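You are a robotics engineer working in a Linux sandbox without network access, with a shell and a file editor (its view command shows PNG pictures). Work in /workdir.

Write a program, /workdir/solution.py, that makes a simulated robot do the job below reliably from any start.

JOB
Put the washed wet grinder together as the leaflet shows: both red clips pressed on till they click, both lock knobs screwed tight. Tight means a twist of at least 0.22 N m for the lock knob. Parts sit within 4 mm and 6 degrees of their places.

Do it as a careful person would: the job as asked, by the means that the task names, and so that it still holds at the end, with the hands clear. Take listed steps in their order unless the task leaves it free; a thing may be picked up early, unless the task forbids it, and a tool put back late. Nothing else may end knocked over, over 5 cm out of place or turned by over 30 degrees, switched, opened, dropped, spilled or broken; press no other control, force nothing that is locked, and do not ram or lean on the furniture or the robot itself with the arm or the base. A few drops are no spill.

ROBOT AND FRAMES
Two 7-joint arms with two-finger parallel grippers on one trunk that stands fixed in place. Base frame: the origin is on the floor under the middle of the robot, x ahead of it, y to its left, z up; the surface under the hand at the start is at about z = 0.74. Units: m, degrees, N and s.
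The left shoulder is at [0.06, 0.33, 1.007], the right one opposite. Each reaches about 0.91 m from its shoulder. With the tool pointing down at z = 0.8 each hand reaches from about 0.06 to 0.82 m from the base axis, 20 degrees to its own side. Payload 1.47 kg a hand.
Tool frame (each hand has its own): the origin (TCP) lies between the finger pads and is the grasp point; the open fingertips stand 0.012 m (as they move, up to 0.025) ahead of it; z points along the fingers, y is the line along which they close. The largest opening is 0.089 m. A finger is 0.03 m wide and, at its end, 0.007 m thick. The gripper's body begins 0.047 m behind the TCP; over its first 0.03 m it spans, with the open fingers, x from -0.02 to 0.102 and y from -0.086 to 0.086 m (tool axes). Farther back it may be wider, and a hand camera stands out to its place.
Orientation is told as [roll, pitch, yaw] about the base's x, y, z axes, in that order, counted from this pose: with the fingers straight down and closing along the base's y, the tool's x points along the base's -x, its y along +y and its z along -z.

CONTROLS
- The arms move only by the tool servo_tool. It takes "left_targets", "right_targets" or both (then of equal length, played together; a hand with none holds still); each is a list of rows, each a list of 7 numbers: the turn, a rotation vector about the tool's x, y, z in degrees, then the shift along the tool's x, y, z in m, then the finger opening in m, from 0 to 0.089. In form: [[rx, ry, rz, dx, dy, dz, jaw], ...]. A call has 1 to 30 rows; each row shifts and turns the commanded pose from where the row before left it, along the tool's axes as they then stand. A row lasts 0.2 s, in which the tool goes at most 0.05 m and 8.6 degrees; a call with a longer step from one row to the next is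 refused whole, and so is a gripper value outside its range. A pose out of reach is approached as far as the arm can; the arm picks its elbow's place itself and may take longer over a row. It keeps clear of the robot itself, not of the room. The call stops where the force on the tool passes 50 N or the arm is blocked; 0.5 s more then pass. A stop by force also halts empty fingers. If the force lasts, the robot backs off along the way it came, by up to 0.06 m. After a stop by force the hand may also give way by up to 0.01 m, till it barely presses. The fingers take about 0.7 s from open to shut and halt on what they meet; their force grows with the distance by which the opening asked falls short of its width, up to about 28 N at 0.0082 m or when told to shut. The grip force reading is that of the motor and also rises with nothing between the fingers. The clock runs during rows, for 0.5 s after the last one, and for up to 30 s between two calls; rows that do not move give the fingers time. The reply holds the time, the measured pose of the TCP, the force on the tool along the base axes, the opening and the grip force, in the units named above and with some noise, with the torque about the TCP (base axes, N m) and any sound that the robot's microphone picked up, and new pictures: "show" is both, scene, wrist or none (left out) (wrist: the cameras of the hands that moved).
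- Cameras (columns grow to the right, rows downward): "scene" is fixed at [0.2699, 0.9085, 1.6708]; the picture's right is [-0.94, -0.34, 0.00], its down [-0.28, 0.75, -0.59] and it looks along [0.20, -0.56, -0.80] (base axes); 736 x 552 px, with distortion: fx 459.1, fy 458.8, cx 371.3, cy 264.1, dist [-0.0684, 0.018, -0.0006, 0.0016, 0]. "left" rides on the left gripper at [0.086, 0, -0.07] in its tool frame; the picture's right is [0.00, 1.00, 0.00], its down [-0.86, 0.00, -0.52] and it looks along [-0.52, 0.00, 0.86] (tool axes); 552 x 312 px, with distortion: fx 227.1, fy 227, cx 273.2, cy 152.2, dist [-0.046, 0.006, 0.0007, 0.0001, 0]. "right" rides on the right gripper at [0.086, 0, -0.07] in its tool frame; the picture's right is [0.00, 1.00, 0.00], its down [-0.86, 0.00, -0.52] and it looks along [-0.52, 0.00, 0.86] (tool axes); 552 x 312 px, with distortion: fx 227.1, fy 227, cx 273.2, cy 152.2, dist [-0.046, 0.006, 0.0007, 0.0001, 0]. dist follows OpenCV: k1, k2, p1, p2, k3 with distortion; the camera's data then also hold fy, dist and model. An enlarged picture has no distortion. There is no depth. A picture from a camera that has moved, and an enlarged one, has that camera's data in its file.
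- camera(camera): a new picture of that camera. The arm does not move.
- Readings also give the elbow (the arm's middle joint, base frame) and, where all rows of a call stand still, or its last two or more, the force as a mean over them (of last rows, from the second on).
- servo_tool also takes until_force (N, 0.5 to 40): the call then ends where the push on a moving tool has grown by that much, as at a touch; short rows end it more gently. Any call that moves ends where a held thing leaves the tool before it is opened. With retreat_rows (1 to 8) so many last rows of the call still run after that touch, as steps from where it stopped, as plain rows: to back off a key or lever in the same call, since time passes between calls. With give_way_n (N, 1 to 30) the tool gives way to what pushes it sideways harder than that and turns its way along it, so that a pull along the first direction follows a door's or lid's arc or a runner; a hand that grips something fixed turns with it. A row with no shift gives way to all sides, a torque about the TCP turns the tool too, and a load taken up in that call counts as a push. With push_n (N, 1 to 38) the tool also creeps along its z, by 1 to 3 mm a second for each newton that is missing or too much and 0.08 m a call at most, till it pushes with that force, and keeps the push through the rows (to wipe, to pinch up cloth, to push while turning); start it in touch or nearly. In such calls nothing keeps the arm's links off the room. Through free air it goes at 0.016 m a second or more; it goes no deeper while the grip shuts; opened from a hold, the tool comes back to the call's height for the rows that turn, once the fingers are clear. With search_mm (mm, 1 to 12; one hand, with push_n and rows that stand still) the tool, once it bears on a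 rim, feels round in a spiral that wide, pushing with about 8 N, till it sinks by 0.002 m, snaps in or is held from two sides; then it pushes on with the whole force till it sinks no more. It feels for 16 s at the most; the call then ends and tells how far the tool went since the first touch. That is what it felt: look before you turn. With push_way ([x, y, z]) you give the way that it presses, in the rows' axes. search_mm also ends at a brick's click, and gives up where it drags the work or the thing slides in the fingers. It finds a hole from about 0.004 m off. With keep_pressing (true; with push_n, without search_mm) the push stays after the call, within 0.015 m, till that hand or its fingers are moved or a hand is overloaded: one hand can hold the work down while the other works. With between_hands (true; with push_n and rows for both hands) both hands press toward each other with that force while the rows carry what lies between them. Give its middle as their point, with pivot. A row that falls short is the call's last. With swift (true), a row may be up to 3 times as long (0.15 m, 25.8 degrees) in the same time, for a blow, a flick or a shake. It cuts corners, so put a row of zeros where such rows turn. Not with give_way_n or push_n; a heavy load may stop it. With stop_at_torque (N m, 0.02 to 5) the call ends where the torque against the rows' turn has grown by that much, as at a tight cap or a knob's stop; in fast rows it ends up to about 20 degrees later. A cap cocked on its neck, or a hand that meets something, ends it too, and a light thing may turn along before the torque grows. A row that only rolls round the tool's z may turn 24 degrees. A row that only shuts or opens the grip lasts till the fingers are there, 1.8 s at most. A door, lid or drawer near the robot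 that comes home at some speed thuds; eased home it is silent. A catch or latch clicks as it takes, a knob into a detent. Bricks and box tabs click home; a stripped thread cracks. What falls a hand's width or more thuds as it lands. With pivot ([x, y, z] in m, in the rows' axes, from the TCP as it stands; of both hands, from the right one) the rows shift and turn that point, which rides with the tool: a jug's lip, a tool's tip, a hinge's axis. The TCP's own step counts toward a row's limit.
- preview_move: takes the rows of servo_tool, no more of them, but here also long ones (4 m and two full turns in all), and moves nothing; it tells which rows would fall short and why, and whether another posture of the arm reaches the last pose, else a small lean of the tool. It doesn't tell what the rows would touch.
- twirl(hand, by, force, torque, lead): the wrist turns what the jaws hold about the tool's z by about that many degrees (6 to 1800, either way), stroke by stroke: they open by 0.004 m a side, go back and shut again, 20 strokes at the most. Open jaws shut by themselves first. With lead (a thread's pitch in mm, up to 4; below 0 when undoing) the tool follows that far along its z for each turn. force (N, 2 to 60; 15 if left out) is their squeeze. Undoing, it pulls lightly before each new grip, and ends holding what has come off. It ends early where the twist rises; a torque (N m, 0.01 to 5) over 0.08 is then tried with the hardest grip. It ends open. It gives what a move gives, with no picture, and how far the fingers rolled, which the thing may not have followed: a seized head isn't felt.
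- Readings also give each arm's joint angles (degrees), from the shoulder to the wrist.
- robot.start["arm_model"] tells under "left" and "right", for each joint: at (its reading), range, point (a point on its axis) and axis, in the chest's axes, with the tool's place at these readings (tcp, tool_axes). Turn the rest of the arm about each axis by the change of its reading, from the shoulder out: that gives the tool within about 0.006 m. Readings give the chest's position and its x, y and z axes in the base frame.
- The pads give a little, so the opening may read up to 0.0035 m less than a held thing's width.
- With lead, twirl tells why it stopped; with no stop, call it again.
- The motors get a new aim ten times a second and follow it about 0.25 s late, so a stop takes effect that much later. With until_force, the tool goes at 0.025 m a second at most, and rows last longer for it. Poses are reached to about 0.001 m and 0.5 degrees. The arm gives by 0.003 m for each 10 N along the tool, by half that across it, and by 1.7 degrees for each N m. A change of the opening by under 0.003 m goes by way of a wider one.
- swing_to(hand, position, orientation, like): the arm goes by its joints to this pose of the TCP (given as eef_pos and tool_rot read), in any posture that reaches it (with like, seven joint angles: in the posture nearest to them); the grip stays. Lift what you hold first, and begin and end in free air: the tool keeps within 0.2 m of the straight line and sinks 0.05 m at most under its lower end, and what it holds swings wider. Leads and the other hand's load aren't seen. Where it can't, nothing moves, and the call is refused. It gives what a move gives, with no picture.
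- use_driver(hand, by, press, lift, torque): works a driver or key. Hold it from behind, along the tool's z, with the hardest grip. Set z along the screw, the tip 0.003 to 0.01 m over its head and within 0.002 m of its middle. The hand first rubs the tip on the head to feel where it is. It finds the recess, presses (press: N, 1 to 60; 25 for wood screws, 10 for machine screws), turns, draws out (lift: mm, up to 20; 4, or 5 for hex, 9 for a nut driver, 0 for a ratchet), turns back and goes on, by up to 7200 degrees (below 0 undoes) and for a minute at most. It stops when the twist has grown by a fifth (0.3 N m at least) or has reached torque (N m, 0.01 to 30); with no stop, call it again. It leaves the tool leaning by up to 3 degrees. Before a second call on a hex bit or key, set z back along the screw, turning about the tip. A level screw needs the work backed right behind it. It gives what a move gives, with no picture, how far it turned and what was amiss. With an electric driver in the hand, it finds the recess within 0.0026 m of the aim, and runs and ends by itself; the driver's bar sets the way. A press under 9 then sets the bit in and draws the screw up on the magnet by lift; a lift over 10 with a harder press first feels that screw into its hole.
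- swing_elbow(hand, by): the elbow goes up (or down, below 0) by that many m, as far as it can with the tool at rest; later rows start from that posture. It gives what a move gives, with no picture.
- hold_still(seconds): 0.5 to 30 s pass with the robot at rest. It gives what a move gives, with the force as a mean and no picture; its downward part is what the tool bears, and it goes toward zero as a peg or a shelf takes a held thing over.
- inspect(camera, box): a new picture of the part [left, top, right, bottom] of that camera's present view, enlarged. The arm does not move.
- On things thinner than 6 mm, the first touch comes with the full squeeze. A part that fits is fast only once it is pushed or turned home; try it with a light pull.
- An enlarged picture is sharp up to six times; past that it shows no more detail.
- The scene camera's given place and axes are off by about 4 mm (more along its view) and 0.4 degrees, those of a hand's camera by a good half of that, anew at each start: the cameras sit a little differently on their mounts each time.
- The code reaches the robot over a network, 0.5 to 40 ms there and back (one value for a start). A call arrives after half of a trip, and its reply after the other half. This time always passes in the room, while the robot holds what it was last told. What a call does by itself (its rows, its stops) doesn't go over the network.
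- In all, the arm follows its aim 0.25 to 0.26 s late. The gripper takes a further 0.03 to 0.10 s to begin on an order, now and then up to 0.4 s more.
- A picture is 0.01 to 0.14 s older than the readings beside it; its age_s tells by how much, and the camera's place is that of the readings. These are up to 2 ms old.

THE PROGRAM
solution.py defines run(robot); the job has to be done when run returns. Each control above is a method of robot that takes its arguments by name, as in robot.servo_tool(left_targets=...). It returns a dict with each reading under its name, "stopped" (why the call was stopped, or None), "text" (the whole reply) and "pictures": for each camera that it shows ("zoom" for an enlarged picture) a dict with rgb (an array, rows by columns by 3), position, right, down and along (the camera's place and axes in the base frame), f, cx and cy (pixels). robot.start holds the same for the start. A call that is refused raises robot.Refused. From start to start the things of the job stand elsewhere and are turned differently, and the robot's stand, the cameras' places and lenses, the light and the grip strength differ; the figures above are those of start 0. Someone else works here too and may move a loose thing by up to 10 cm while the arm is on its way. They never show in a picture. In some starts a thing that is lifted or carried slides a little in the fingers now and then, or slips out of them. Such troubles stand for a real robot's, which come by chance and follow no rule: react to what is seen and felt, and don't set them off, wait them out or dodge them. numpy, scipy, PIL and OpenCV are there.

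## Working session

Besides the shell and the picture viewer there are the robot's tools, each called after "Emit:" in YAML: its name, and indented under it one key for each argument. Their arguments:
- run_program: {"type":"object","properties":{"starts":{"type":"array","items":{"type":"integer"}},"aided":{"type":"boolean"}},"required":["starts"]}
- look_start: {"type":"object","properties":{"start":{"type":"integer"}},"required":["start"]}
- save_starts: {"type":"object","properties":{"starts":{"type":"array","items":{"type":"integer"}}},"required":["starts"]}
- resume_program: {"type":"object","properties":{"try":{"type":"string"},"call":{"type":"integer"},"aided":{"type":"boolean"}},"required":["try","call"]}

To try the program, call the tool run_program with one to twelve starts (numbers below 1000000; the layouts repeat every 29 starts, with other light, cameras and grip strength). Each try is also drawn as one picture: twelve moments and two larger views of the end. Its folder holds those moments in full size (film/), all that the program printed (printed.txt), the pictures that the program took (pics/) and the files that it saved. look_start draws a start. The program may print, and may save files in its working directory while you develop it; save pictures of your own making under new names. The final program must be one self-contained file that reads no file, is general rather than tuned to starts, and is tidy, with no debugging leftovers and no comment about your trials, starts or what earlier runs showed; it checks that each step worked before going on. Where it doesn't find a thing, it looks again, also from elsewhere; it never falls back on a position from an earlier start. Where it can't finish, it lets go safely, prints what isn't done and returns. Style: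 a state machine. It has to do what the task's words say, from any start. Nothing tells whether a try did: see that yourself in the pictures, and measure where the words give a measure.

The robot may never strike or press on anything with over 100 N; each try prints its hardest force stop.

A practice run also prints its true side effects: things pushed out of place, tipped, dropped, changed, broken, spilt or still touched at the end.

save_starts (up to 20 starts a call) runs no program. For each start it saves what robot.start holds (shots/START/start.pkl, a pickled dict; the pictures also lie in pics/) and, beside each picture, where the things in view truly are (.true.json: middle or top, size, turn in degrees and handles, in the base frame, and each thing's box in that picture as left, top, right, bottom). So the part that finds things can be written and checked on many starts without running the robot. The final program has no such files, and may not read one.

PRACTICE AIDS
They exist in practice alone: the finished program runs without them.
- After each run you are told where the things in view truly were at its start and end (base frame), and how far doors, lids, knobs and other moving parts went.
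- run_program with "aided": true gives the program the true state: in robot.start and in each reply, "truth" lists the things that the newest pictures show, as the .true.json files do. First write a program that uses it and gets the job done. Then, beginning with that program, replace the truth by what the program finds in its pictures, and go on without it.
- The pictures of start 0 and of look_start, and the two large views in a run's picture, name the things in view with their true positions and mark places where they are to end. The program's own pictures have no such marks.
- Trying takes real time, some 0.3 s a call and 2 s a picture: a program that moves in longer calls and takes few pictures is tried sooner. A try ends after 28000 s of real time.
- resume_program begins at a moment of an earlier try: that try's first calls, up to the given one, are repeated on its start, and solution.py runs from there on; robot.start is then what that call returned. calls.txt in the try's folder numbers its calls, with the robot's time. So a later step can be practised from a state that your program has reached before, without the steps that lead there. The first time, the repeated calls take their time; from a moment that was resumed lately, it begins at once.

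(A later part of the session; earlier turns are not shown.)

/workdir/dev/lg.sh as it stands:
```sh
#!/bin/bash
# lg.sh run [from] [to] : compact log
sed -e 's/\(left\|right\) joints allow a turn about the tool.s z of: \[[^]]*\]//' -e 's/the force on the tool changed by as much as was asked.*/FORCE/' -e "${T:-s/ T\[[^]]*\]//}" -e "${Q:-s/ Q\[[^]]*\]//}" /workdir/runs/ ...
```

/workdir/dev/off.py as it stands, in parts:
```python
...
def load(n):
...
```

Emit:
resume_program:
  try: "016_start4"
  call: 71
  aided: true

```text
start 4: the program ran to its end; ended at 178 s after 54 calls; force stops 0; side effects: none; picture: runs/017_start4/film.png
truly, at the start (base frame, m): black coupler middle [0.316, 0.295, 0.748], turned 4.0 degrees; grinder drum middle [0.384, 0.467, 0.795], turned -98.0 degrees; white bush middle [0.338, 0.184, 0.746], turned -92.0 degrees; roller cradle middle [0.338, -0.214, 0.799], turned -91.0 degrees; roller stone middle [0.462, -0.119, 0.768], turned -89.0 degrees; green wiper middle [0.594, 0.679, 0.762], turned -21.0 degrees; roller stone middle [0.325, -0.015, 0.768], turned -35.0 degrees; green wiper middle [0.533, 0.729, 0.762], turned -159.0 degrees; drum lid middle [0.626, 0.471, 0.752], turned -90.0 degrees; lock arm middle [0.673, -0.159, 0.746], turned -16.0 degrees; red clip middle [0.307, 0.127, 0.749], turned 108.0 degrees; red clip middle [0.387, -0.095, 0.749], turned -76.0 degrees; lock knob middle [0.478, -0.238, 0.751], turned -20.0 degrees; lock knob middle [0.596, -0.314, 0.751], turned 91.0 degrees; grinder base middle [0.5, 0.134, 0.864], turned -90.0 degrees; leaflet middle [0.854, 0.177, 0.873], turned -89.0 degrees
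truly, at the end (base frame, m): black coupler middle [0.5, 0.179, 0.833], turned 0.0 degrees; grinder drum middle [0.386, 0.465, 0.795], turned -97.0 degrees; white bush middle [0.338, 0.184, 0.746], turned -92.0 degrees; roller cradle middle [0.338, -0.214, 0.799], turned -91.0 degrees; roller stone middle [0.462, -0.119, 0.768], turned -89.0 degrees; green wiper middle [0.594, 0.679, 0.762], turned -21.0 degrees; roller stone middle [0.325, -0.015, 0.768], turned -35.0 degrees; green wiper middle [0.533, 0.729, 0.762], turned -159.0 degrees; drum lid middle [0.626, 0.471, 0.752], turned -90.0 degrees; lock arm middle [0.673, -0.159, 0.746], turned -16.0 degrees; red clip middle [0.307, 0.127, 0.749], turned 108.0 degrees; red clip middle [0.387, -0.095, 0.749], turned -76.0 degrees; lock knob middle [0.478, -0.238, 0.751], turned -20.0 degrees; lock knob middle [0.596, -0.314, 0.751], turned 91.0 degrees; grinder base middle [0.5, 0.134, 0.864], turned -90.0 degrees
open seats 13 calls 125 real 137
```

```bash
cd /workdir; T=s/zzz// dev/lg.sh 017 | sed 's/servo l //' | cut -c1-140
```

```text
== take #0 n71 real 0
  72 t109 n23 {'until_force': 7} p[385.1 467.8 56.9] F[-0.3 0.0 0.5] T[-1.0 0.0 0.0] w29.3 g0 
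  73 t110 n1  p[384.6 467.6 56.4] F[-0.1 -0.7 -0.9] T[2.0 -2.0 0.0] w11.5 g20 
  74 t111 n3  p[384.2 467.1 59.0] F[0.2 -0.5 -11.0] T[2.0 -2.0 0.0] w11.5 g20 
  75 t112 n3  p[384.9 467.5 59.7] F[-0.5 -0.5 -9.3] T[-6.0 5.0 -4.0] w11.5 g20 
  76 t113 n3  p[384.6 467.2 64.3] F[1.0 0.0 -9.2] T[1.0 -4.0 -2.0] w11.5 g19 
  77 t114 n3  p[384.6 467.2 64.3] F[0.9 0.4 -9.2] T[-1.0 -1.0 0.0] w11.5 g20 
  78 t116 n3  p[384.0 467.2 68.5] F[-0.7 -0.9 -8.6] T[0.0 4.0 -1.0] w11.5 g20 
  79 t117 n3  p[384.1 467.2 68.7] F[-0.9 0.1 -9.2] T[-3.0 5.0 0.0] w11.5 g20 
  80 t120 n15  p[384.1 467.2 68.7] F[-1.3 -0.2 -9.3] T[-3.0 4.0 0.0] w11.5 g20 
TRUTH [([0.384, 0.467, 0.795], 0, [0.74, 0.85])]
  82 t122 n6 {'until_force': 5} p[384.4 467.3 69.0] F[-1.9 -1.9 -1.8] T[-5.0 3.0 3.0] w11.5 g20 stopped in row 4 (left hand): FORCE
  83 t123 n1  p[384.7 467.5 69.3] F[0.1 0.1 0.2] T[1.0 -1.0 2.0] w30.3 g0 
  84 t124 n4 {'until_force': 7} p[385.4 466.9 53.8] F[0.5 -0.4 0.6] T[0.0 -2.0 0.0] w30.3 g0 
  85 t126 n1  p[384.4 466.6 53.8] F[-2.6 -0.5 1.7] T[-3.0 4.0 -1.0] w11.5 g20 
  86 t127 n3  p[384.7 466.7 55.7] F[0.0 -0.4 -3.7] T[-1.0 3.0 1.0] w11.5 g20 
  87 t128 n3  p[385.0 466.9 56.2] F[-0.8 -0.3 -9.0] T[0.0 3.0 -4.0] w11.5 g20 
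  88 t129 n3  p[386.0 467.3 61.2] F[-0.2 0.3 -8.9] T[-3.0 0.0 4.0] w11.5 g20 
  89 t130 n3  p[386.0 467.3 61.2] F[1.0 0.7 -8.4] T[1.0 -3.0 2.0] w11.5 g20 
  90 t131 n3  p[385.2 467.0 65.5] F[0.7 0.0 -9.2] T[-2.0 0.0 3.0] w11.5 g20 
  91 t132 n3  p[385.2 467.0 65.5] F[-1.6 -0.3 -9.4] T[1.0 5.0 -1.0] w11.5 g19 
  92 t136 n15  p[385.2 467.0 65.5] F[-1.5 -0.7 -9.1] T[-3.0 4.0 1.0] w11.5 g20 
TRUTH [([0.384, 0.467, 0.795], 0, [0.74, 0.85])]
  94 t137 n6 {'until_force': 5} p[385.7 467.8 65.8] F[-2.8 -1.8 -3.3] T[-5.0 8.0 0.0] w11.5 g20 stopped in row 3 (left hand): FORCE
  95 t139 n1  p[385.9 467.9 65.9] F[-0.4 0.4 0.7] T[-1.0 2.0 -3.0] w30.5 g0 
  96 t141 n8  p[382.8 464.6 179.0] F[0.4 1.1 0.1] T[0.0 -4.0 1.0] w30.5 g0 
  97 t144 n14  p[385.4 366.9 160.9] F[0.3 -0.4 0.0] T[0.0 2.0 2.0] w30.5 g0 
  98 t148 n15 {'until_force': 7} p[385.9 366.7 101.2] F[0.4 -0.3 0.5] T[0.0 0.0 -2.0] w30.5 g0 
  99 t149 n1  p[386.0 367.5 101.3] F[0.6 3.0 0.3] T[40.0 0.0 -3.0] w4.4 g19 
  100 t151 n5  p[386.2 366.8 106.1] F[0.1 0.8 -8.0] T[-41.0 -3.0 4.0] w4.4 g18 
  101 t152 n3  p[385.9 366.7 106.0] F[-0.5 -1.3 -7.4] T[-54.0 -3.0 5.0] w4.4 g19 
TRUTH [([0.385, 0.463, 0.797], 2, [0.738, 0.855])]
  103 t154 n5  p[386.4 367.5 113.4] F[-0.2 0.7 -8.7] T[-53.0 3.0 6.0] w5.9 g20 
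  104 t155 n3  p[386.4 367.5 113.4] F[-0.1 1.3 -8.3] T[-51.0 4.0 6.0] w5.9 g20 
TRUTH [([0.385, 0.462, 0.799], 5, [0.735, 0.863])]
  106 t156 n5  p[386.3 367.8 124.2] F[-0.4 -0.1 -8.9] T[-57.0 4.0 11.0] w7.9 g20 
  107 t157 n3  p[386.9 367.6 125.2] F[0.2 -0.4 -9.7] T[-51.0 -3.0 1.0] w8.1 g20 
TRUTH [([0.386, 0.458, 0.803], 9, [0.729, 0.876])]
  109 t159 n5  p[386.1 367.2 132.4] F[0.2 0.3 -9.3] T[-52.0 1.0 7.0] w9.4 g20 
  110 t160 n3  p[385.8 367.2 132.4] F[-0.6 0.7 -8.5] T[-51.0 9.0 16.0] w9.8 g20 
TRUTH [([0.386, 0.455, 0.805], 12, [0.726, 0.884])]
  112 t162 n5  p[385.9 366.3 140.6] F[0.5 -0.1 -8.7] T[-56.0 3.0 4.0] w10.8 g20 
  113 t163 n3  p[385.8 366.4 140.7] F[-0.7 -1.3 -7.0] T[-50.0 4.0 4.0] w10.8 g20 
TRUTH [([0.386, 0.451, 0.807], 15, [0.722, 0.891])]
  115 t165 n5  p[386.0 366.6 149.4] F[1.5 -0.2 -8.8] T[-39.0 -5.0 -8.0] w10.1 g20 
  116 t166 n3  p[385.7 366.6 149.5] F[0.7 -2.0 -8.2] T[-39.0 -4.0 -11.0] w10.1 g20 
TRUTH [([0.386, 0.449, 0.808], 17, [0.722, 0.894])]
  118 t168 n5  p[385.4 366.8 157.4] F[0.1 0.3 -7.6] T[-19.0 -4.0 -8.0] w8.4 g20 
  119 t169 n3  p[385.4 366.7 157.4] F[1.1 -0.7 -7.7] T[-26.0 -1.0 -5.0] w8.4 g20 
TRUTH [([0.385, 0.447, 0.808], 17, [0.722, 0.894])]
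  121 t172 n15  p[385.1 366.5 157.5] F[0.0 -0.2 -7.5] T[-25.0 -5.0 -10.0] w8.4 g19 
TRUTH [([0.385, 0.447, 0.808], 17, [0.722, 0.894])]
  123 t177 n19  p[387.8 366.7 112.0] F[-4.7 -2.3 15.1] T[-10.0 2.0 23.0] w4.9 g19 
  124 t178 n1  p[387.4 366.6 112.9] F[-0.2 0.3 0.3] T[-2.0 -5.0 1.0] w30.1 g0 
TRUTH [([0.386, 0.465, 0.795], 0, [0.74, 0.85])]
```

```bash
cd /workdir; export OMP_NUM_THREADS=1; for r in 016_start2 016_start10; do grep -A1 "== align" runs/$r/log.txt | grep servo | cut -c1-100; done; dev/lg.sh 016_start10 | sed -n '/== take #12/,/== release #16/p' | cut -c1-150; python - <<'E'
import pickle,numpy as np
L=pickle.load(open('/workdir/dev/layouts.pkl','rb'))
for n,v in L.items():
    D=[np.array(F)[:2,3] for k,F in v if k=='grinder drum'][0];B=[np.array(F)[:2,3] for k,F in v if k=='grinder base'][0]
    print(n,D.round(2),B.round(2),round(np.linalg.norm(D-[0.06,-0.33]),2),end=' | ')
E
```

```text
  54 t82 servo r n1  p[497.1 178.5 146.2] F[0.0 0.4 -0.1] T[-1.0 1.0 2.0] w55.8 
  80 t118 servo l n1  p[500.8 178.4 179.7] F[-0.4 0.2 -12.3] T[-2.0 -2.0 -2.0] w11.9 
  105 t162 servo l n1  p[501.7 178.3 206.2] F[-0.4 -0.2 0.2] T[1.0 -2.0 -2.0] w21.4 
  130 t198 servo l n1  p[502.5 180.6 266.4] F[0.6 0.0 -1.1] T[-1.0 2.0 -8.0] w19.3 
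  156 t238 servo r n1  p[502.8 130.8 223.0] F[0.4 -0.2 -2.2] T[5.0 -2.0 -3.0] w55.4 
  182 t280 servo l n1  p[421.1 -146.1 69.6] F[0.6 -0.2 -3.3] T[-1.0 0.0 1.0] w55.8 
  205 t309 servo l n1  p[503.5 228.9 224.5] F[0.8 0.8 -2.9] T[0.0 1.0 -2.0] w55.6 
  231 t343 servo l n1  p[500.8 103.2 234.0] F[-0.8 -0.5 -0.3] T[1.0 0.0 3.0] w26.7 
  259 t385 servo r n1  p[500.7 245.0 235.5] F[-0.2 0.5 0.4] T[-1.0 -2.0 0.0] w26.7 
  288 t428 servo l n1  p[558.7 181.3 220.8] F[-0.3 0.0 0.4] T[-3.0 1.0 -1.0] w18.0 
  315 t465 servo l n1  p[443.6 177.3 222.9] F[0.4 -0.2 0.1] T[0.0 -1.0 0.0] w18.0 
  340 t499 servo l n1  p[501.3 177.7 295.1] F[0.2 0.7 -1.2] T[0.0 0.0 0.0] w38.2 
  366 t536 servo r n1  p[499.2 71.3 296.9] F[0.2 0.2 -0.7] T[2.0 4.0 -3.0] w39.9 
  57 t93 servo r n1  p[449.4 227.4 145.4] F[0.1 0.2 -0.6] T[-1.0 -1.0 2.0] w55.6 
  83 t132 servo l n1  p[448.2 228.6 180.9] F[-0.3 -0.9 -13.9] T[3.0 0.0 2.0] w11.7 
== take #12 n76 real 163
  77 t124 servo l n23 {'until_force': 7} p[339.7 509.4 57.3] F[-0.1 0.4 -0.2] w30.7 
  78 t125 servo l n1  p[339.4 509.3 57.2] F[-1.8 1.2 1.0] w11.7 
  79 t126 servo l n1  p[339.4 509.3 57.2] F[-2.3 -1.1 -0.2] w11.7 
 measure_grip 0.2s 0.61 [339.3 509.3 0.0] h-90.0 l0.0 true [340.0 510.0 0.0] h-90.0 l0.0 tilt0
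  81 t127 servo l n3  p[339.2 509.6 80.4] F[-0.5 -0.2 -12.9] w11.7 
== carry #13 n81 real 176
  82 t131 servo l n15  p[448.2 228.7 181.1] F[-0.7 -0.4 -13.1] w11.7 
== align #14 n82 real 181
  83 t132 servo l n1  p[448.2 228.6 180.9] F[-0.3 -0.9 -13.9] w11.7 
 measure_slide 0.3s [0.03 0.1  0.12 0.59] slide [-0.1 0.0 -10.9][0.0 0.7 0.0] at [448.2 229.0 112.9] h-90.0 l0.8 true [449.0 229.0 112.0] h-91.0 l0.0 
 measure_support 0.2s [0. 0.] [449.5 229.3 0.3] h-90.0 l0.0 true [450.0 229.0 0.0] h-90.0 l0.0 tilt0
== insert #15 n85 real 186
  86 t133 servo l n1  p[449.6 228.5 184.3] F[0.3 -0.1 -12.7] w11.7 
  87 t134 servo l n1  p[449.1 229.2 178.0] F[0.5 -0.1 -12.2] w11.7 
  88 t135 servo l n1  p[449.1 230.0 172.3] F[-0.7 0.4 -13.0] w11.7 
  89 t138 servo l n12 {'until_force': 6} p[449.0 228.5 155.2] F[1.2 0.3 -12.4] w11.7 stopped in row 11 (left hand): FORCE
  90 t139 servo l n2  p[448.9 228.6 155.2] F[-0.6 -1.2 -10.2] w11.7 
== release #16 n90 real 197
0 [0.32 0.51] [0.45 0.23] 0.88 | 1 [0.35 0.5 ] [0.45 0.23] 0.88 | 2 [0.38 0.45] [0.5  0.18] 0.84 | 3 [0.42 0.53] [0.55 0.23] 0.93 | 4 [0.38 0.47] [0.5  0.18] 0.86 | 5 [0.35 0.5 ] [0.5  0.18] 0.88 | 6 [0.43 0.48] [0.55 0.23] 0.9 | 7 [0.32 0.55] [0.45 0.28] 0.92 | 8 [0.47 0.58] [0.6  0.28] 0.99 | 9 [0.35 0.52] [0.45 0.23] 0.89 | 10 [0.34 0.51] [0.45 0.23] 0.89 | 11 [0.36 0.48] [0.5  0.23] 0.86 | 12 [0.37 0.48] [0.5  0.18] 0.87 | 13 [0.5  0.57] [0.6  0.28] 1.0 | 14 [0.46 0.5 ] [0.6  0.18] 0.92 | 
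```

```bash
cd /workdir; ls; ls src dev; wc -l src/*.py dev/*.py; cat src/a_geom.py src/b_parts.py
```

```text
dev
pics
runs
shots
solution.py
src
start0
dev:
ba0.py
build.py
cal0_left.npy
cal0_right.npy
collect.py
det.py
detsum.py
dims.py
dims2.py
gaps.py
hook.py
layouts.pkl
lg.sh
lib0.py
mont.py
mount0.pkl
mounts.pkl
off.py
plan_test.py

src:
a_geom.py
b_parts.py
c_vision.py
d_arm.py
e_bench.py
f_steps.py
g_eyes.py
h_job.py
   192 src/a_geom.py
   224 src/b_parts.py
   309 src/c_vision.py
   247 src/d_arm.py
   259 src/e_bench.py
    31 src/f_steps.py
   140 src/g_eyes.py
   152 src/h_job.py
    52 dev/ba0.py
    20 dev/build.py
    39 dev/collect.py
    25 dev/det.py
     6 dev/detsum.py
    58 dev/dims.py
    34 dev/dims2.py
    17 dev/gaps.py
   107 dev/hook.py
    53 dev/lib0.py
    12 dev/mont.py
    47 dev/off.py
    26 dev/plan_test.py
  2050 total
import functools
import itertools
import math

import cv2
import numpy as np
from scipy.spatial.transform import Rotation

MM = 0.001
UP = np.array([0.0, 0.0, 1.0])
TOOL_DOWN = np.diag([-1.0, 1.0, -1.0])


# ---------------------------------------------------------------- poses (4 x 4 matrices)

def pose(position=(0, 0, 0), axes=None):
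    out = np.eye(4)
    out[:3, 3] = position
    if axes is not None:
        out[:3, :3] = axes
    return out


def shift(x=0.0, y=0.0, z=0.0):
    return pose((x, y, z))


def turn(axis, degrees):
    c, s = math.cos(math.radians(degrees)), math.sin(math.radians(degrees))
    i, j = {"x": (1, 2), "y": (2, 0), "z": (0, 1)}[axis]
    out = np.eye(4)
    out[i, i], out[i, j], out[j, i], out[j, j] = c, -s, s, c
    return out


def inverse(frame):
    return pose(-frame[:3, :3].T @ frame[:3, 3], frame[:3, :3].T)


def apply(frame, points):
    return np.asarray(points, float) @ frame[:3, :3].T + frame[:3, 3]


def rotation(vector):
    return cv2.Rodrigues(np.asarray(vector, float))[0]


def rotation_vector(axes):
    return Rotation.from_matrix(axes[:3, :3]).as_rotvec()


def angle_between(a, b):
    return math.degrees(math.acos(np.clip((np.trace(a[:3, :3].T @ b[:3, :3]) - 1) / 2, -1, 1)))


def distance(a, b):
    return float(np.linalg.norm(a[:3, 3] - b[:3, 3]))


def heading(frame):
    return math.degrees(math.atan2(frame[1, 0], frame[0, 0]))


def lean(frame):
    return math.degrees(math.acos(np.clip(frame[2, 2], -1, 1)))


def wrap(degrees, period=360.0):
    return (degrees + period / 2) % period - period / 2


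def unit(vectors):
    return vectors / np.maximum(np.linalg.norm(vectors, axis=-1, keepdims=True), 1e-12)


def raised(frame, height):
    return shift(z=height) @ frame


def between(a, b, share):
    swing = rotation(share * rotation_vector(inverse(a) @ b))
    return pose(a[:3, 3] + share * (b[:3, 3] - a[:3, 3]), a[:3, :3] @ swing)


def cross(a, b):
    return a[..., [1, 2, 0]] * b[..., [2, 0, 1]] - a[..., [2, 0, 1]] * b[..., [1, 2, 0]]


def tool_pose(position, yaw=0.0, pitch=0.0, roll=0.0):
    return shift(*position) @ turn("z", yaw) @ turn("y", pitch) @ turn("x", roll) @ pose(axes=TOOL_DOWN)


# ---------------------------------------------------------------- shapes (built in mm, kept in m)

def circle(radius, x=0.0, y=0.0, count=48):
    angles = np.arange(count) * 2 * np.pi / count
    return np.c_[x + radius * np.cos(angles), y + radius * np.sin(angles)]


def rectangle(x0, x1, y0, y1, corner=0.0):
    (x0, x1), (y0, y1) = sorted((x0, x1)), sorted((y0, y1))
    corners = [(x1 - corner, y1 - corner), (x0 + corner, y1 - corner),
               (x0 + corner, y0 + corner), (x1 - corner, y0 + corner)]
    if not corner:
        return np.array(corners, float)
    arcs = np.radians(np.arange(4)[:, None] * 90 + np.linspace(0, 90, 6))
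    return np.concatenate([np.c_[x + corner * np.cos(a), y + corner * np.sin(a)] for (x, y), a in zip(corners, arcs)])


class Shape:
    """Convex solids, and samples of their edges: point, tangent, and the normals of the two faces."""

    def __init__(self, spacing):
        self.spacing = spacing * MM
        self.solids = []
        self.corners = []
        self.point, self.tangent, self.first, self.second = (np.zeros((0, 3)) for _ in range(4))
        self.sharp = np.zeros(0, bool)
        self.contrast = np.zeros(0)

    def add_edges(self, starts, ends, first, second):
        lengths = np.linalg.norm(ends - starts, axis=1)
        counts = np.maximum(1, np.round(lengths / self.spacing)).astype(int)
        edge = np.repeat(np.arange(len(starts)), counts)
        share = np.concatenate([(np.arange(n) + 0.5) / n for n in counts])[:, None]
        self.point = np.r_[self.point, starts[edge] + share * (ends - starts)[edge]]
        self.tangent = np.r_[self.tangent, unit(ends - starts)[edge]]
        self.first, self.second = np.r_[self.first, first[edge]], np.r_[self.second, second[edge]]
        self.sharp = np.r_[self.sharp, ((first * second).sum(1) < 0.8)[edge]]
        self.contrast = np.r_[self.contrast, np.zeros(len(edge))]

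    def loft(self, layers, frame=np.eye(4), edges=True):
        """A convex solid through (outline, height) layers, from the bottom up."""
        rings = [apply(frame, np.c_[outline, np.full(len(outline), z)] * MM) for outline, z in layers]
        cap = np.tile(frame[:3, 2], (len(rings[0]), 1))
        bands = [unit(np.cross(np.roll(a, -1, 0) - a, b - a)) for a, b in zip(rings, rings[1:])]
        normals = np.concatenate(bands + [-cap[:1], cap[:1]])
        anchors = np.concatenate(rings[:-1] + [rings[0][:1], rings[-1][:1]])
        self.solids.append((normals, (normals * anchors).sum(1)))
        self.corners.append(np.concatenate(rings))
        if edges:
            for ring, below, above in zip(rings, [-cap] + bands, bands + [cap]):
                self.add_edges(ring, np.roll(ring, -1, 0), below, above)
            for a, b, band in zip(rings, rings[1:], bands):
                self.add_edges(a, b, np.roll(band, 1, 0), band)
        return self

    def prism(self, outline, z0, z1, **options):
        return self.loft([(outline, z0), (outline, z1)], **options)

    def box(self, x0, x1, y0, y1, z0, z1, **options):
        return self.prism(rectangle(x0, x1, y0, y1), z0, z1, **options)

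    def mark(self, outline, z, contrast=0, facing=1.0):
        """A line on a flat face (a hole's rim, or paint); contrast is 1 where it is brighter outside."""
        ring = np.c_[outline, np.full(len(outline), z)] * MM
        normal = np.tile(UP * facing, (len(ring), 1))
        known = len(self.sharp)
        self.add_edges(ring, np.roll(ring, -1, 0), normal, normal)
        self.sharp[known:] = True
        self.contrast[known:] = contrast * facing
        return self

    def hides(self, points, eye, gap=0.4 * MM):
        """Which points lie in or behind a solid as seen from the eye (all in the shape's frame)."""
        rays = eye - points
        lengths = np.linalg.norm(rays, axis=1)
        rays = rays / lengths[:, None]
        hidden = np.zeros(len(points), bool)
        for normals, offsets in self.solids:
            room = offsets - 0.05 * MM - points @ normals.T
            slope = rays @ normals.T
            slope[np.abs(slope) < 1e-9] = 1e-9
            crossing = room / slope
            enter = np.where(slope < 0, crossing, gap).max(1)
            leave = np.where(slope > 0, crossing, np.inf).min(1)
            hidden |= (np.maximum(enter, gap) < leave) & (enter < lengths)
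        return hidden

    def holds(self, points, margin=0.0):
        """For each point, in how many solids (grown by the margin) it lies."""
        return sum(((points @ normals.T - offsets).max(1) < margin).astype(int) for normals, offsets in self.solids)

    def seen_edges(self, eye):
        """The samples that are a visible outline or crease from the eye."""
        rays = eye - self.point
        first, second = (self.first * rays).sum(1) > 0, (self.second * rays).sum(1) > 0
        index = np.flatnonzero((first != second) | (first & self.sharp))
        index = index[~self.hides(self.point[index], eye)]
        if len(self.solids) > 1:
            index = index[self.holds(self.point[index], 0.05 * MM) < 2]
        return index


# ---------------------------------------------------------------- the parts (mm, origin under the middle)

TABLE = 0.74
STUD_X, STUD_Y, STUD_TOP, TOWER_TOP = 172.0, 33.0, 248.0, 222.0
STONE_AXIS = shift(z=28 * MM) @ turn("y", 90)
WIPER_BLADE = shift(-1 * MM, 6 * MM) @ turn("z", -34)


def disc(radius, x=0.0, y=0.0):
    """A coarse outline round a circle, for clearance tests."""
    return circle(radius / math.cos(math.pi / 16), x, y, 16)


def square(half, x=0.0, y=0.0):
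    return rectangle(x - half, x + half, y - half, y + half)


def rounded_block(x0, x1, half_width, z0, z1, radius):
    layers = [(rectangle(x0, x1, -half_width, half_width, radius + 0.5), z0)]
    for angle in np.radians([0, 30, 60, 90]):
        inset = radius * (1 - math.cos(angle))
        outline = rectangle(x0 + inset, x1 - inset, inset - half_width, half_width - inset, radius + 0.5 - inset)
        layers.append((outline, z1 - radius * (1 - math.sin(angle))))
    return layers


def base_shapes():
    look = Shape(7).loft(rounded_block(-117, 209, 109, 66, 84, 4.8))
    look.loft(rounded_block(135.5, 207.5, 59.8, 84, TOWER_TOP, 7.5))
    look.mark(circle(102.2, count=96), 84.6, -1).mark(circle(104.95, count=96), 84.6, 1)
    look.spacing = 1.5 * MM
    look.loft([(square(7.05), 84), (square(7.05), 95.7), (square(5.5), 98)])
    bulk = Shape(8).box(-119, 213, -112, 112, 0, 84).box(135, 208, -60, 60, 84, TOWER_TOP).box(-7, 7, -7, 7, 84, 98)
    for y in (-STUD_Y, STUD_Y):
        stud, tip = circle(4, STUD_X, y, 16), circle(3, STUD_X, y, 16)
        look.loft([(stud, TOWER_TOP), (stud, STUD_TOP - 1.5), (tip, STUD_TOP)])
        bulk.prism(square(4, STUD_X, y), TOWER_TOP, STUD_TOP)
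    return look, bulk


def leaflet_shapes():
    look = Shape(10).box(-210, 210, 0, 0.5, 0, 297, frame=shift(z=5 * MM) @ turn("x", -29.5))
    return look, Shape(10).loft([(rectangle(-216, 216, -8, 200), 0), (rectangle(-216, 216, 130, 165), 272)])


def coupler_shapes():
    look = Shape(2).loft([(circle(28), 0), (circle(28), 11.7), (circle(25), 16)]).mark(square(7.4), 16, 1)
    return look, Shape(6).prism(disc(28), 0, 16)


def drum_shapes():
    look, bulk = Shape(7), Shape(10)
    look.mark(circle(99, count=96), 110, 1).mark(circle(102, count=96), 110, -1)
    look.spacing = 2 * MM
    look.loft([(circle(6, count=16), 27), (circle(6, count=16), 63), (circle(2.9, count=16), 69)])
    for angle in range(0, 360, 15):
        bulk.box(99.3, 102, -13.5, 13.5, 9, 110, frame=turn("z", angle))
    return look, bulk.prism(disc(100), 0, 27).prism(square(6), 27, 69)


def bush_shapes():
    return Shape(1.5).prism(circle(11), 0, 12).mark(circle(6.55), 12, 1), Shape(6).prism(disc(11), 0, 12)


def cradle_shapes():
    look, bulk = Shape(3), Shape(8)
    for side in (-1, 1):
        look.box(-85, 85, side * 27, side * 32.4, 0, 7.4).box(side * 73.5, side * 85, -27, 27, 0, 7.4)
        look.box(-7.9, 7.9, side * 12.8, side * 68, 0, 7.4)
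        peg = square(3.45, 0, side * 60)
        look.loft([(peg, 7.4), (peg, 31.8), (square(2.3, 0, side * 60), 34.3)])
        look.box(side * 82, side * 85, -4.5, 4.5, 7.4, 61.3).box(side * 73.5, side * 82, -4.5, 4.5, 7.4, 16)
        look.box(side * 9, side * 24.5, -4.6, 4.6, 5.5, 16)
        for x0, x1, z0, z1 in ((73.5, 85, 7.4, 61.3), (7, 24.5, 5.5, 39.8)):
            for y in (-1, 1):
                cheek, mouth = (rectangle(side * x0, side * x1, y * inner, y * 10.45) for inner in (4.6, 7))
                look.loft([(cheek, z0), (cheek, z1 - 4.4), (mouth, z1)])
        bulk.box(side * 73.5, side * 85, -10.5, 10.5, 0, 61.5).prism(square(4, 0, side * 60), 0, 34.5)
    look.prism(circle(13.5, count=24), 5.5, 39.8).prism(circle(10, count=24), 39.8, 101.5)
    look.spacing = 1.5 * MM
    tang = rectangle(-9, 9, -4, 4)
    look.loft([(tang, 101.5), (tang, 115), (rectangle(-7.2, 7.2, -2.1, 2.1), 118)])
    bulk.box(-85, 85, -32.5, 32.5, 0, 7.5).box(-8, 8, -68, 68, 0, 7.5).box(-24.5, 24.5, -13.5, 13.5, 0, 40)
    return look, bulk.prism(disc(10), 40, 118)


def stone_shapes():
    look = Shape(2).loft([(circle(26.4), -23), (circle(28), -21.4), (circle(28), 21.4), (circle(26.4), 23)], STONE_AXIS)
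    for z0, z1 in ((-32, -23), (23, 32)):
        look.prism(circle(4, count=12), z0, z1, frame=STONE_AXIS)
    return look, Shape(8).prism(disc(28), -23, 23, frame=STONE_AXIS).prism(square(4), -32, 32, frame=STONE_AXIS)


def clip_shapes():
    return Shape(1.2).box(-8.35, 8.35, -13.4, 13.4, 0, 17.5), Shape(6).box(-8.5, 8.5, -13.5, 13.5, 0, 18)


def wiper_shapes():
    return [Shape(spacing).box(-8.8, 8.8, -7.9, 7.9, 0, 44).box(-1.7, 1.7, 0, 29.3, 0, 34, frame=WIPER_BLADE)
            for spacing in (1.5, 6)]


def lid_shapes():
    look = Shape(7).mark(circle(104, count=96), 9.8).prism(circle(19.5), 9.8, 24).mark(circle(12), 24, 1)
    return look, Shape(10).prism(disc(104), 0, 10).prism(disc(20), 10, 24)


def arm_shapes():
    look = Shape(4).prism(rectangle(-21.6, 160, -19.9, 19.9, 8), 0, 13).prism(rectangle(148.2, 197.8, -53.6, 53.6, 10), 0, 13)
    look.spacing = 1.5 * MM
    look.mark(rectangle(-9.85, 9.85, -4.9, 4.9), 13, 1)
    for y in (-STUD_Y, STUD_Y):
        look.mark(circle(4.7, STUD_X, y, 20), 13, 1)
    return look, Shape(8).box(-22, 150, -20, 20, 0, 13).box(148, 198, -54, 54, 0, 13)


def knob_shapes():
    look = Shape(2).loft([(circle(15.7), 7), (circle(15.7), 21), (circle(15), 22)]).prism(circle(10), 0, 7)
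    return look, Shape(6).prism(disc(16.5), 0, 22)


def pedestal_shapes():
    shape = Shape(20).prism(disc(70), 0, 330)
    return shape, shape


class Kind:
    """A sort of part: `look` is its shape for the cameras, `bulk` for clearance; it repeats every `period` degrees.

    `tint` is its colour against the worktop: log ratios of brightness, red to green and blue to green."""

    def __init__(self, name, shapes, count, period, tint):
        self.name, self.count, self.period, self.tint = name, count, period, np.array(tint)
        self.look, self.bulk = shapes
        corners = np.concatenate(self.bulk.corners)
        self.low, self.high = corners.min(0), corners.max(0)
        self.middle = (self.low + self.high) / 2
        self.radius = float(np.linalg.norm((corners - self.middle)[:, :2], axis=1).max())
        self.box = np.array(list(itertools.product(*zip(self.low, self.high))))


BASE = Kind("grinder base", base_shapes(), 1, 360, (0.5, 0.0, 0.0))
LEAFLET = Kind("leaflet", leaflet_shapes(), 1, 360, (0.2, 0.0, 0.0))
COUPLER = Kind("black coupler", coupler_shapes(), 1, 90, (-0.65, 0.0, 0.04))
DRUM = Kind("grinder drum", drum_shapes(), 1, 0, (-0.65, 0.0, 0.0))
BUSH = Kind("white bush", bush_shapes(), 1, 0, (0.25, 0.0, 0.0))
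CRADLE = Kind("roller cradle", cradle_shapes(), 1, 180, (-0.45, -0.38, 0.45))
STONE = Kind("roller stone", stone_shapes(), 2, 180, (-0.4, 0.0, 0.02))
CLIP = Kind("red clip", clip_shapes(), 2, 180, (-0.4, 0.92, 0.0))
WIPER = Kind("green wiper", wiper_shapes(), 2, 360, (-0.55, -0.45, -0.27))
LID = Kind("drum lid", lid_shapes(), 1, 0, (-0.2, 0.0, 0.0))
ARM = Kind("lock arm", arm_shapes(), 1, 360, (0.45, 0.0, -0.03))
KNOB = Kind("lock knob", knob_shapes(), 2, 0, (-0.78, 0.0, 0.02))
PEDESTAL = Kind("arm pedestal", pedestal_shapes(), 2, 0, (0.5, 0.0, 0.0))
LARGE = (BASE, LEAFLET, DRUM, LID, ARM)
SMALL = (CRADLE, WIPER, CLIP, COUPLER, KNOB, STONE, BUSH)


class Thing:
    def __init__(self, kind, frame):
        self.kind, self.frame = kind, frame
        self.fitted = False
        self.in_hand = None

    @property
    def middle(self):
        return apply(self.frame, self.kind.middle)

    @property
    def top(self):
        return float(apply(self.frame, self.kind.box)[:, 2].max())

    def gap(self, points, cap):
        """The least distance from any of the points to this thing, if under `cap`."""
        local = apply(inverse(self.frame), points)
        local = local[((local > self.kind.low - cap) & (local < self.kind.high + cap)).all(1)]
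        if not len(local):
            return cap
        return min(cap, *(float((local @ normals.T - offsets).max(1).min()) for normals, offsets in self.kind.bulk.solids))


# ---------------------------------------------------------------- the hand (tool frame)

def tip_reach(opening):
    """How far the fingertips stand ahead of the TCP; the linkage swings them forward as it shuts."""
    return math.sqrt(0.055 ** 2 - (0.0355 - (0.089 - opening) / 2) ** 2) - 0.030


def finger_shape(opening, grow=0.0):
    half, tip = opening / 2 / MM, tip_reach(opening) / MM
    knuckle_y = half + np.interp(opening, [0.02, 0.06, 0.089], [52, 47, 41.5])
    knuckle_z = tip - np.interp(opening, [0, 0.02, 0.06, 0.089], [61, 68, 77, 80])
    shape = Shape(5)
    for side in (-1, 1):
        shape.box(-15 - grow, 15 + grow, side * (half - grow), side * (half + 7 + grow), tip - 38, tip + grow)
        shape.box(-8 - grow, 8 + grow, side * (half + 7), side * (half + 14 + grow), tip - 40, tip - 9 + grow)
        shape.loft([(rectangle(-13, 13, side * (half + 3), side * knuckle_y), knuckle_z - 6),
                    (rectangle(-13, 13, side * (half + 3), side * knuckle_y), knuckle_z + 4),
                    (rectangle(-14, 14, side * (half + 3), side * (half + 19)), tip - 39)])
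    return shape


def palm_points():
    shape = Shape(7)
    for z0, z1 in ((-75, -47), (-103, -75), (-131, -103), (-160, -131)):
        shape.loft([(rectangle(np.interp(z, [-160, -47], [-38, -20]), np.interp(z, [-160, -47], [38, 29]), -52, 52), z)
                    for z in (z0, z1)])
    shape.box(-57, -32, -13, 13, -120, -82)
    camera = shift(92 * MM, 0, -83 * MM) @ turn("y", -31)
    shape.box(-13, 13, -13, 13, -13, 13, frame=camera).box(-72, -13, -5, 5, -5, 5, frame=camera)
    return shape.point


PALM = palm_points()


@functools.lru_cache(maxsize=None)
def hand_points(millimetres):
    """Points on the fingertips, and on the rest of the hand, at that opening."""
    points = finger_shape(millimetres * MM).point
    low = points[:, 2] > tip_reach(millimetres * MM) - 0.0385
    return points[low], np.r_[points[~low], PALM]
```

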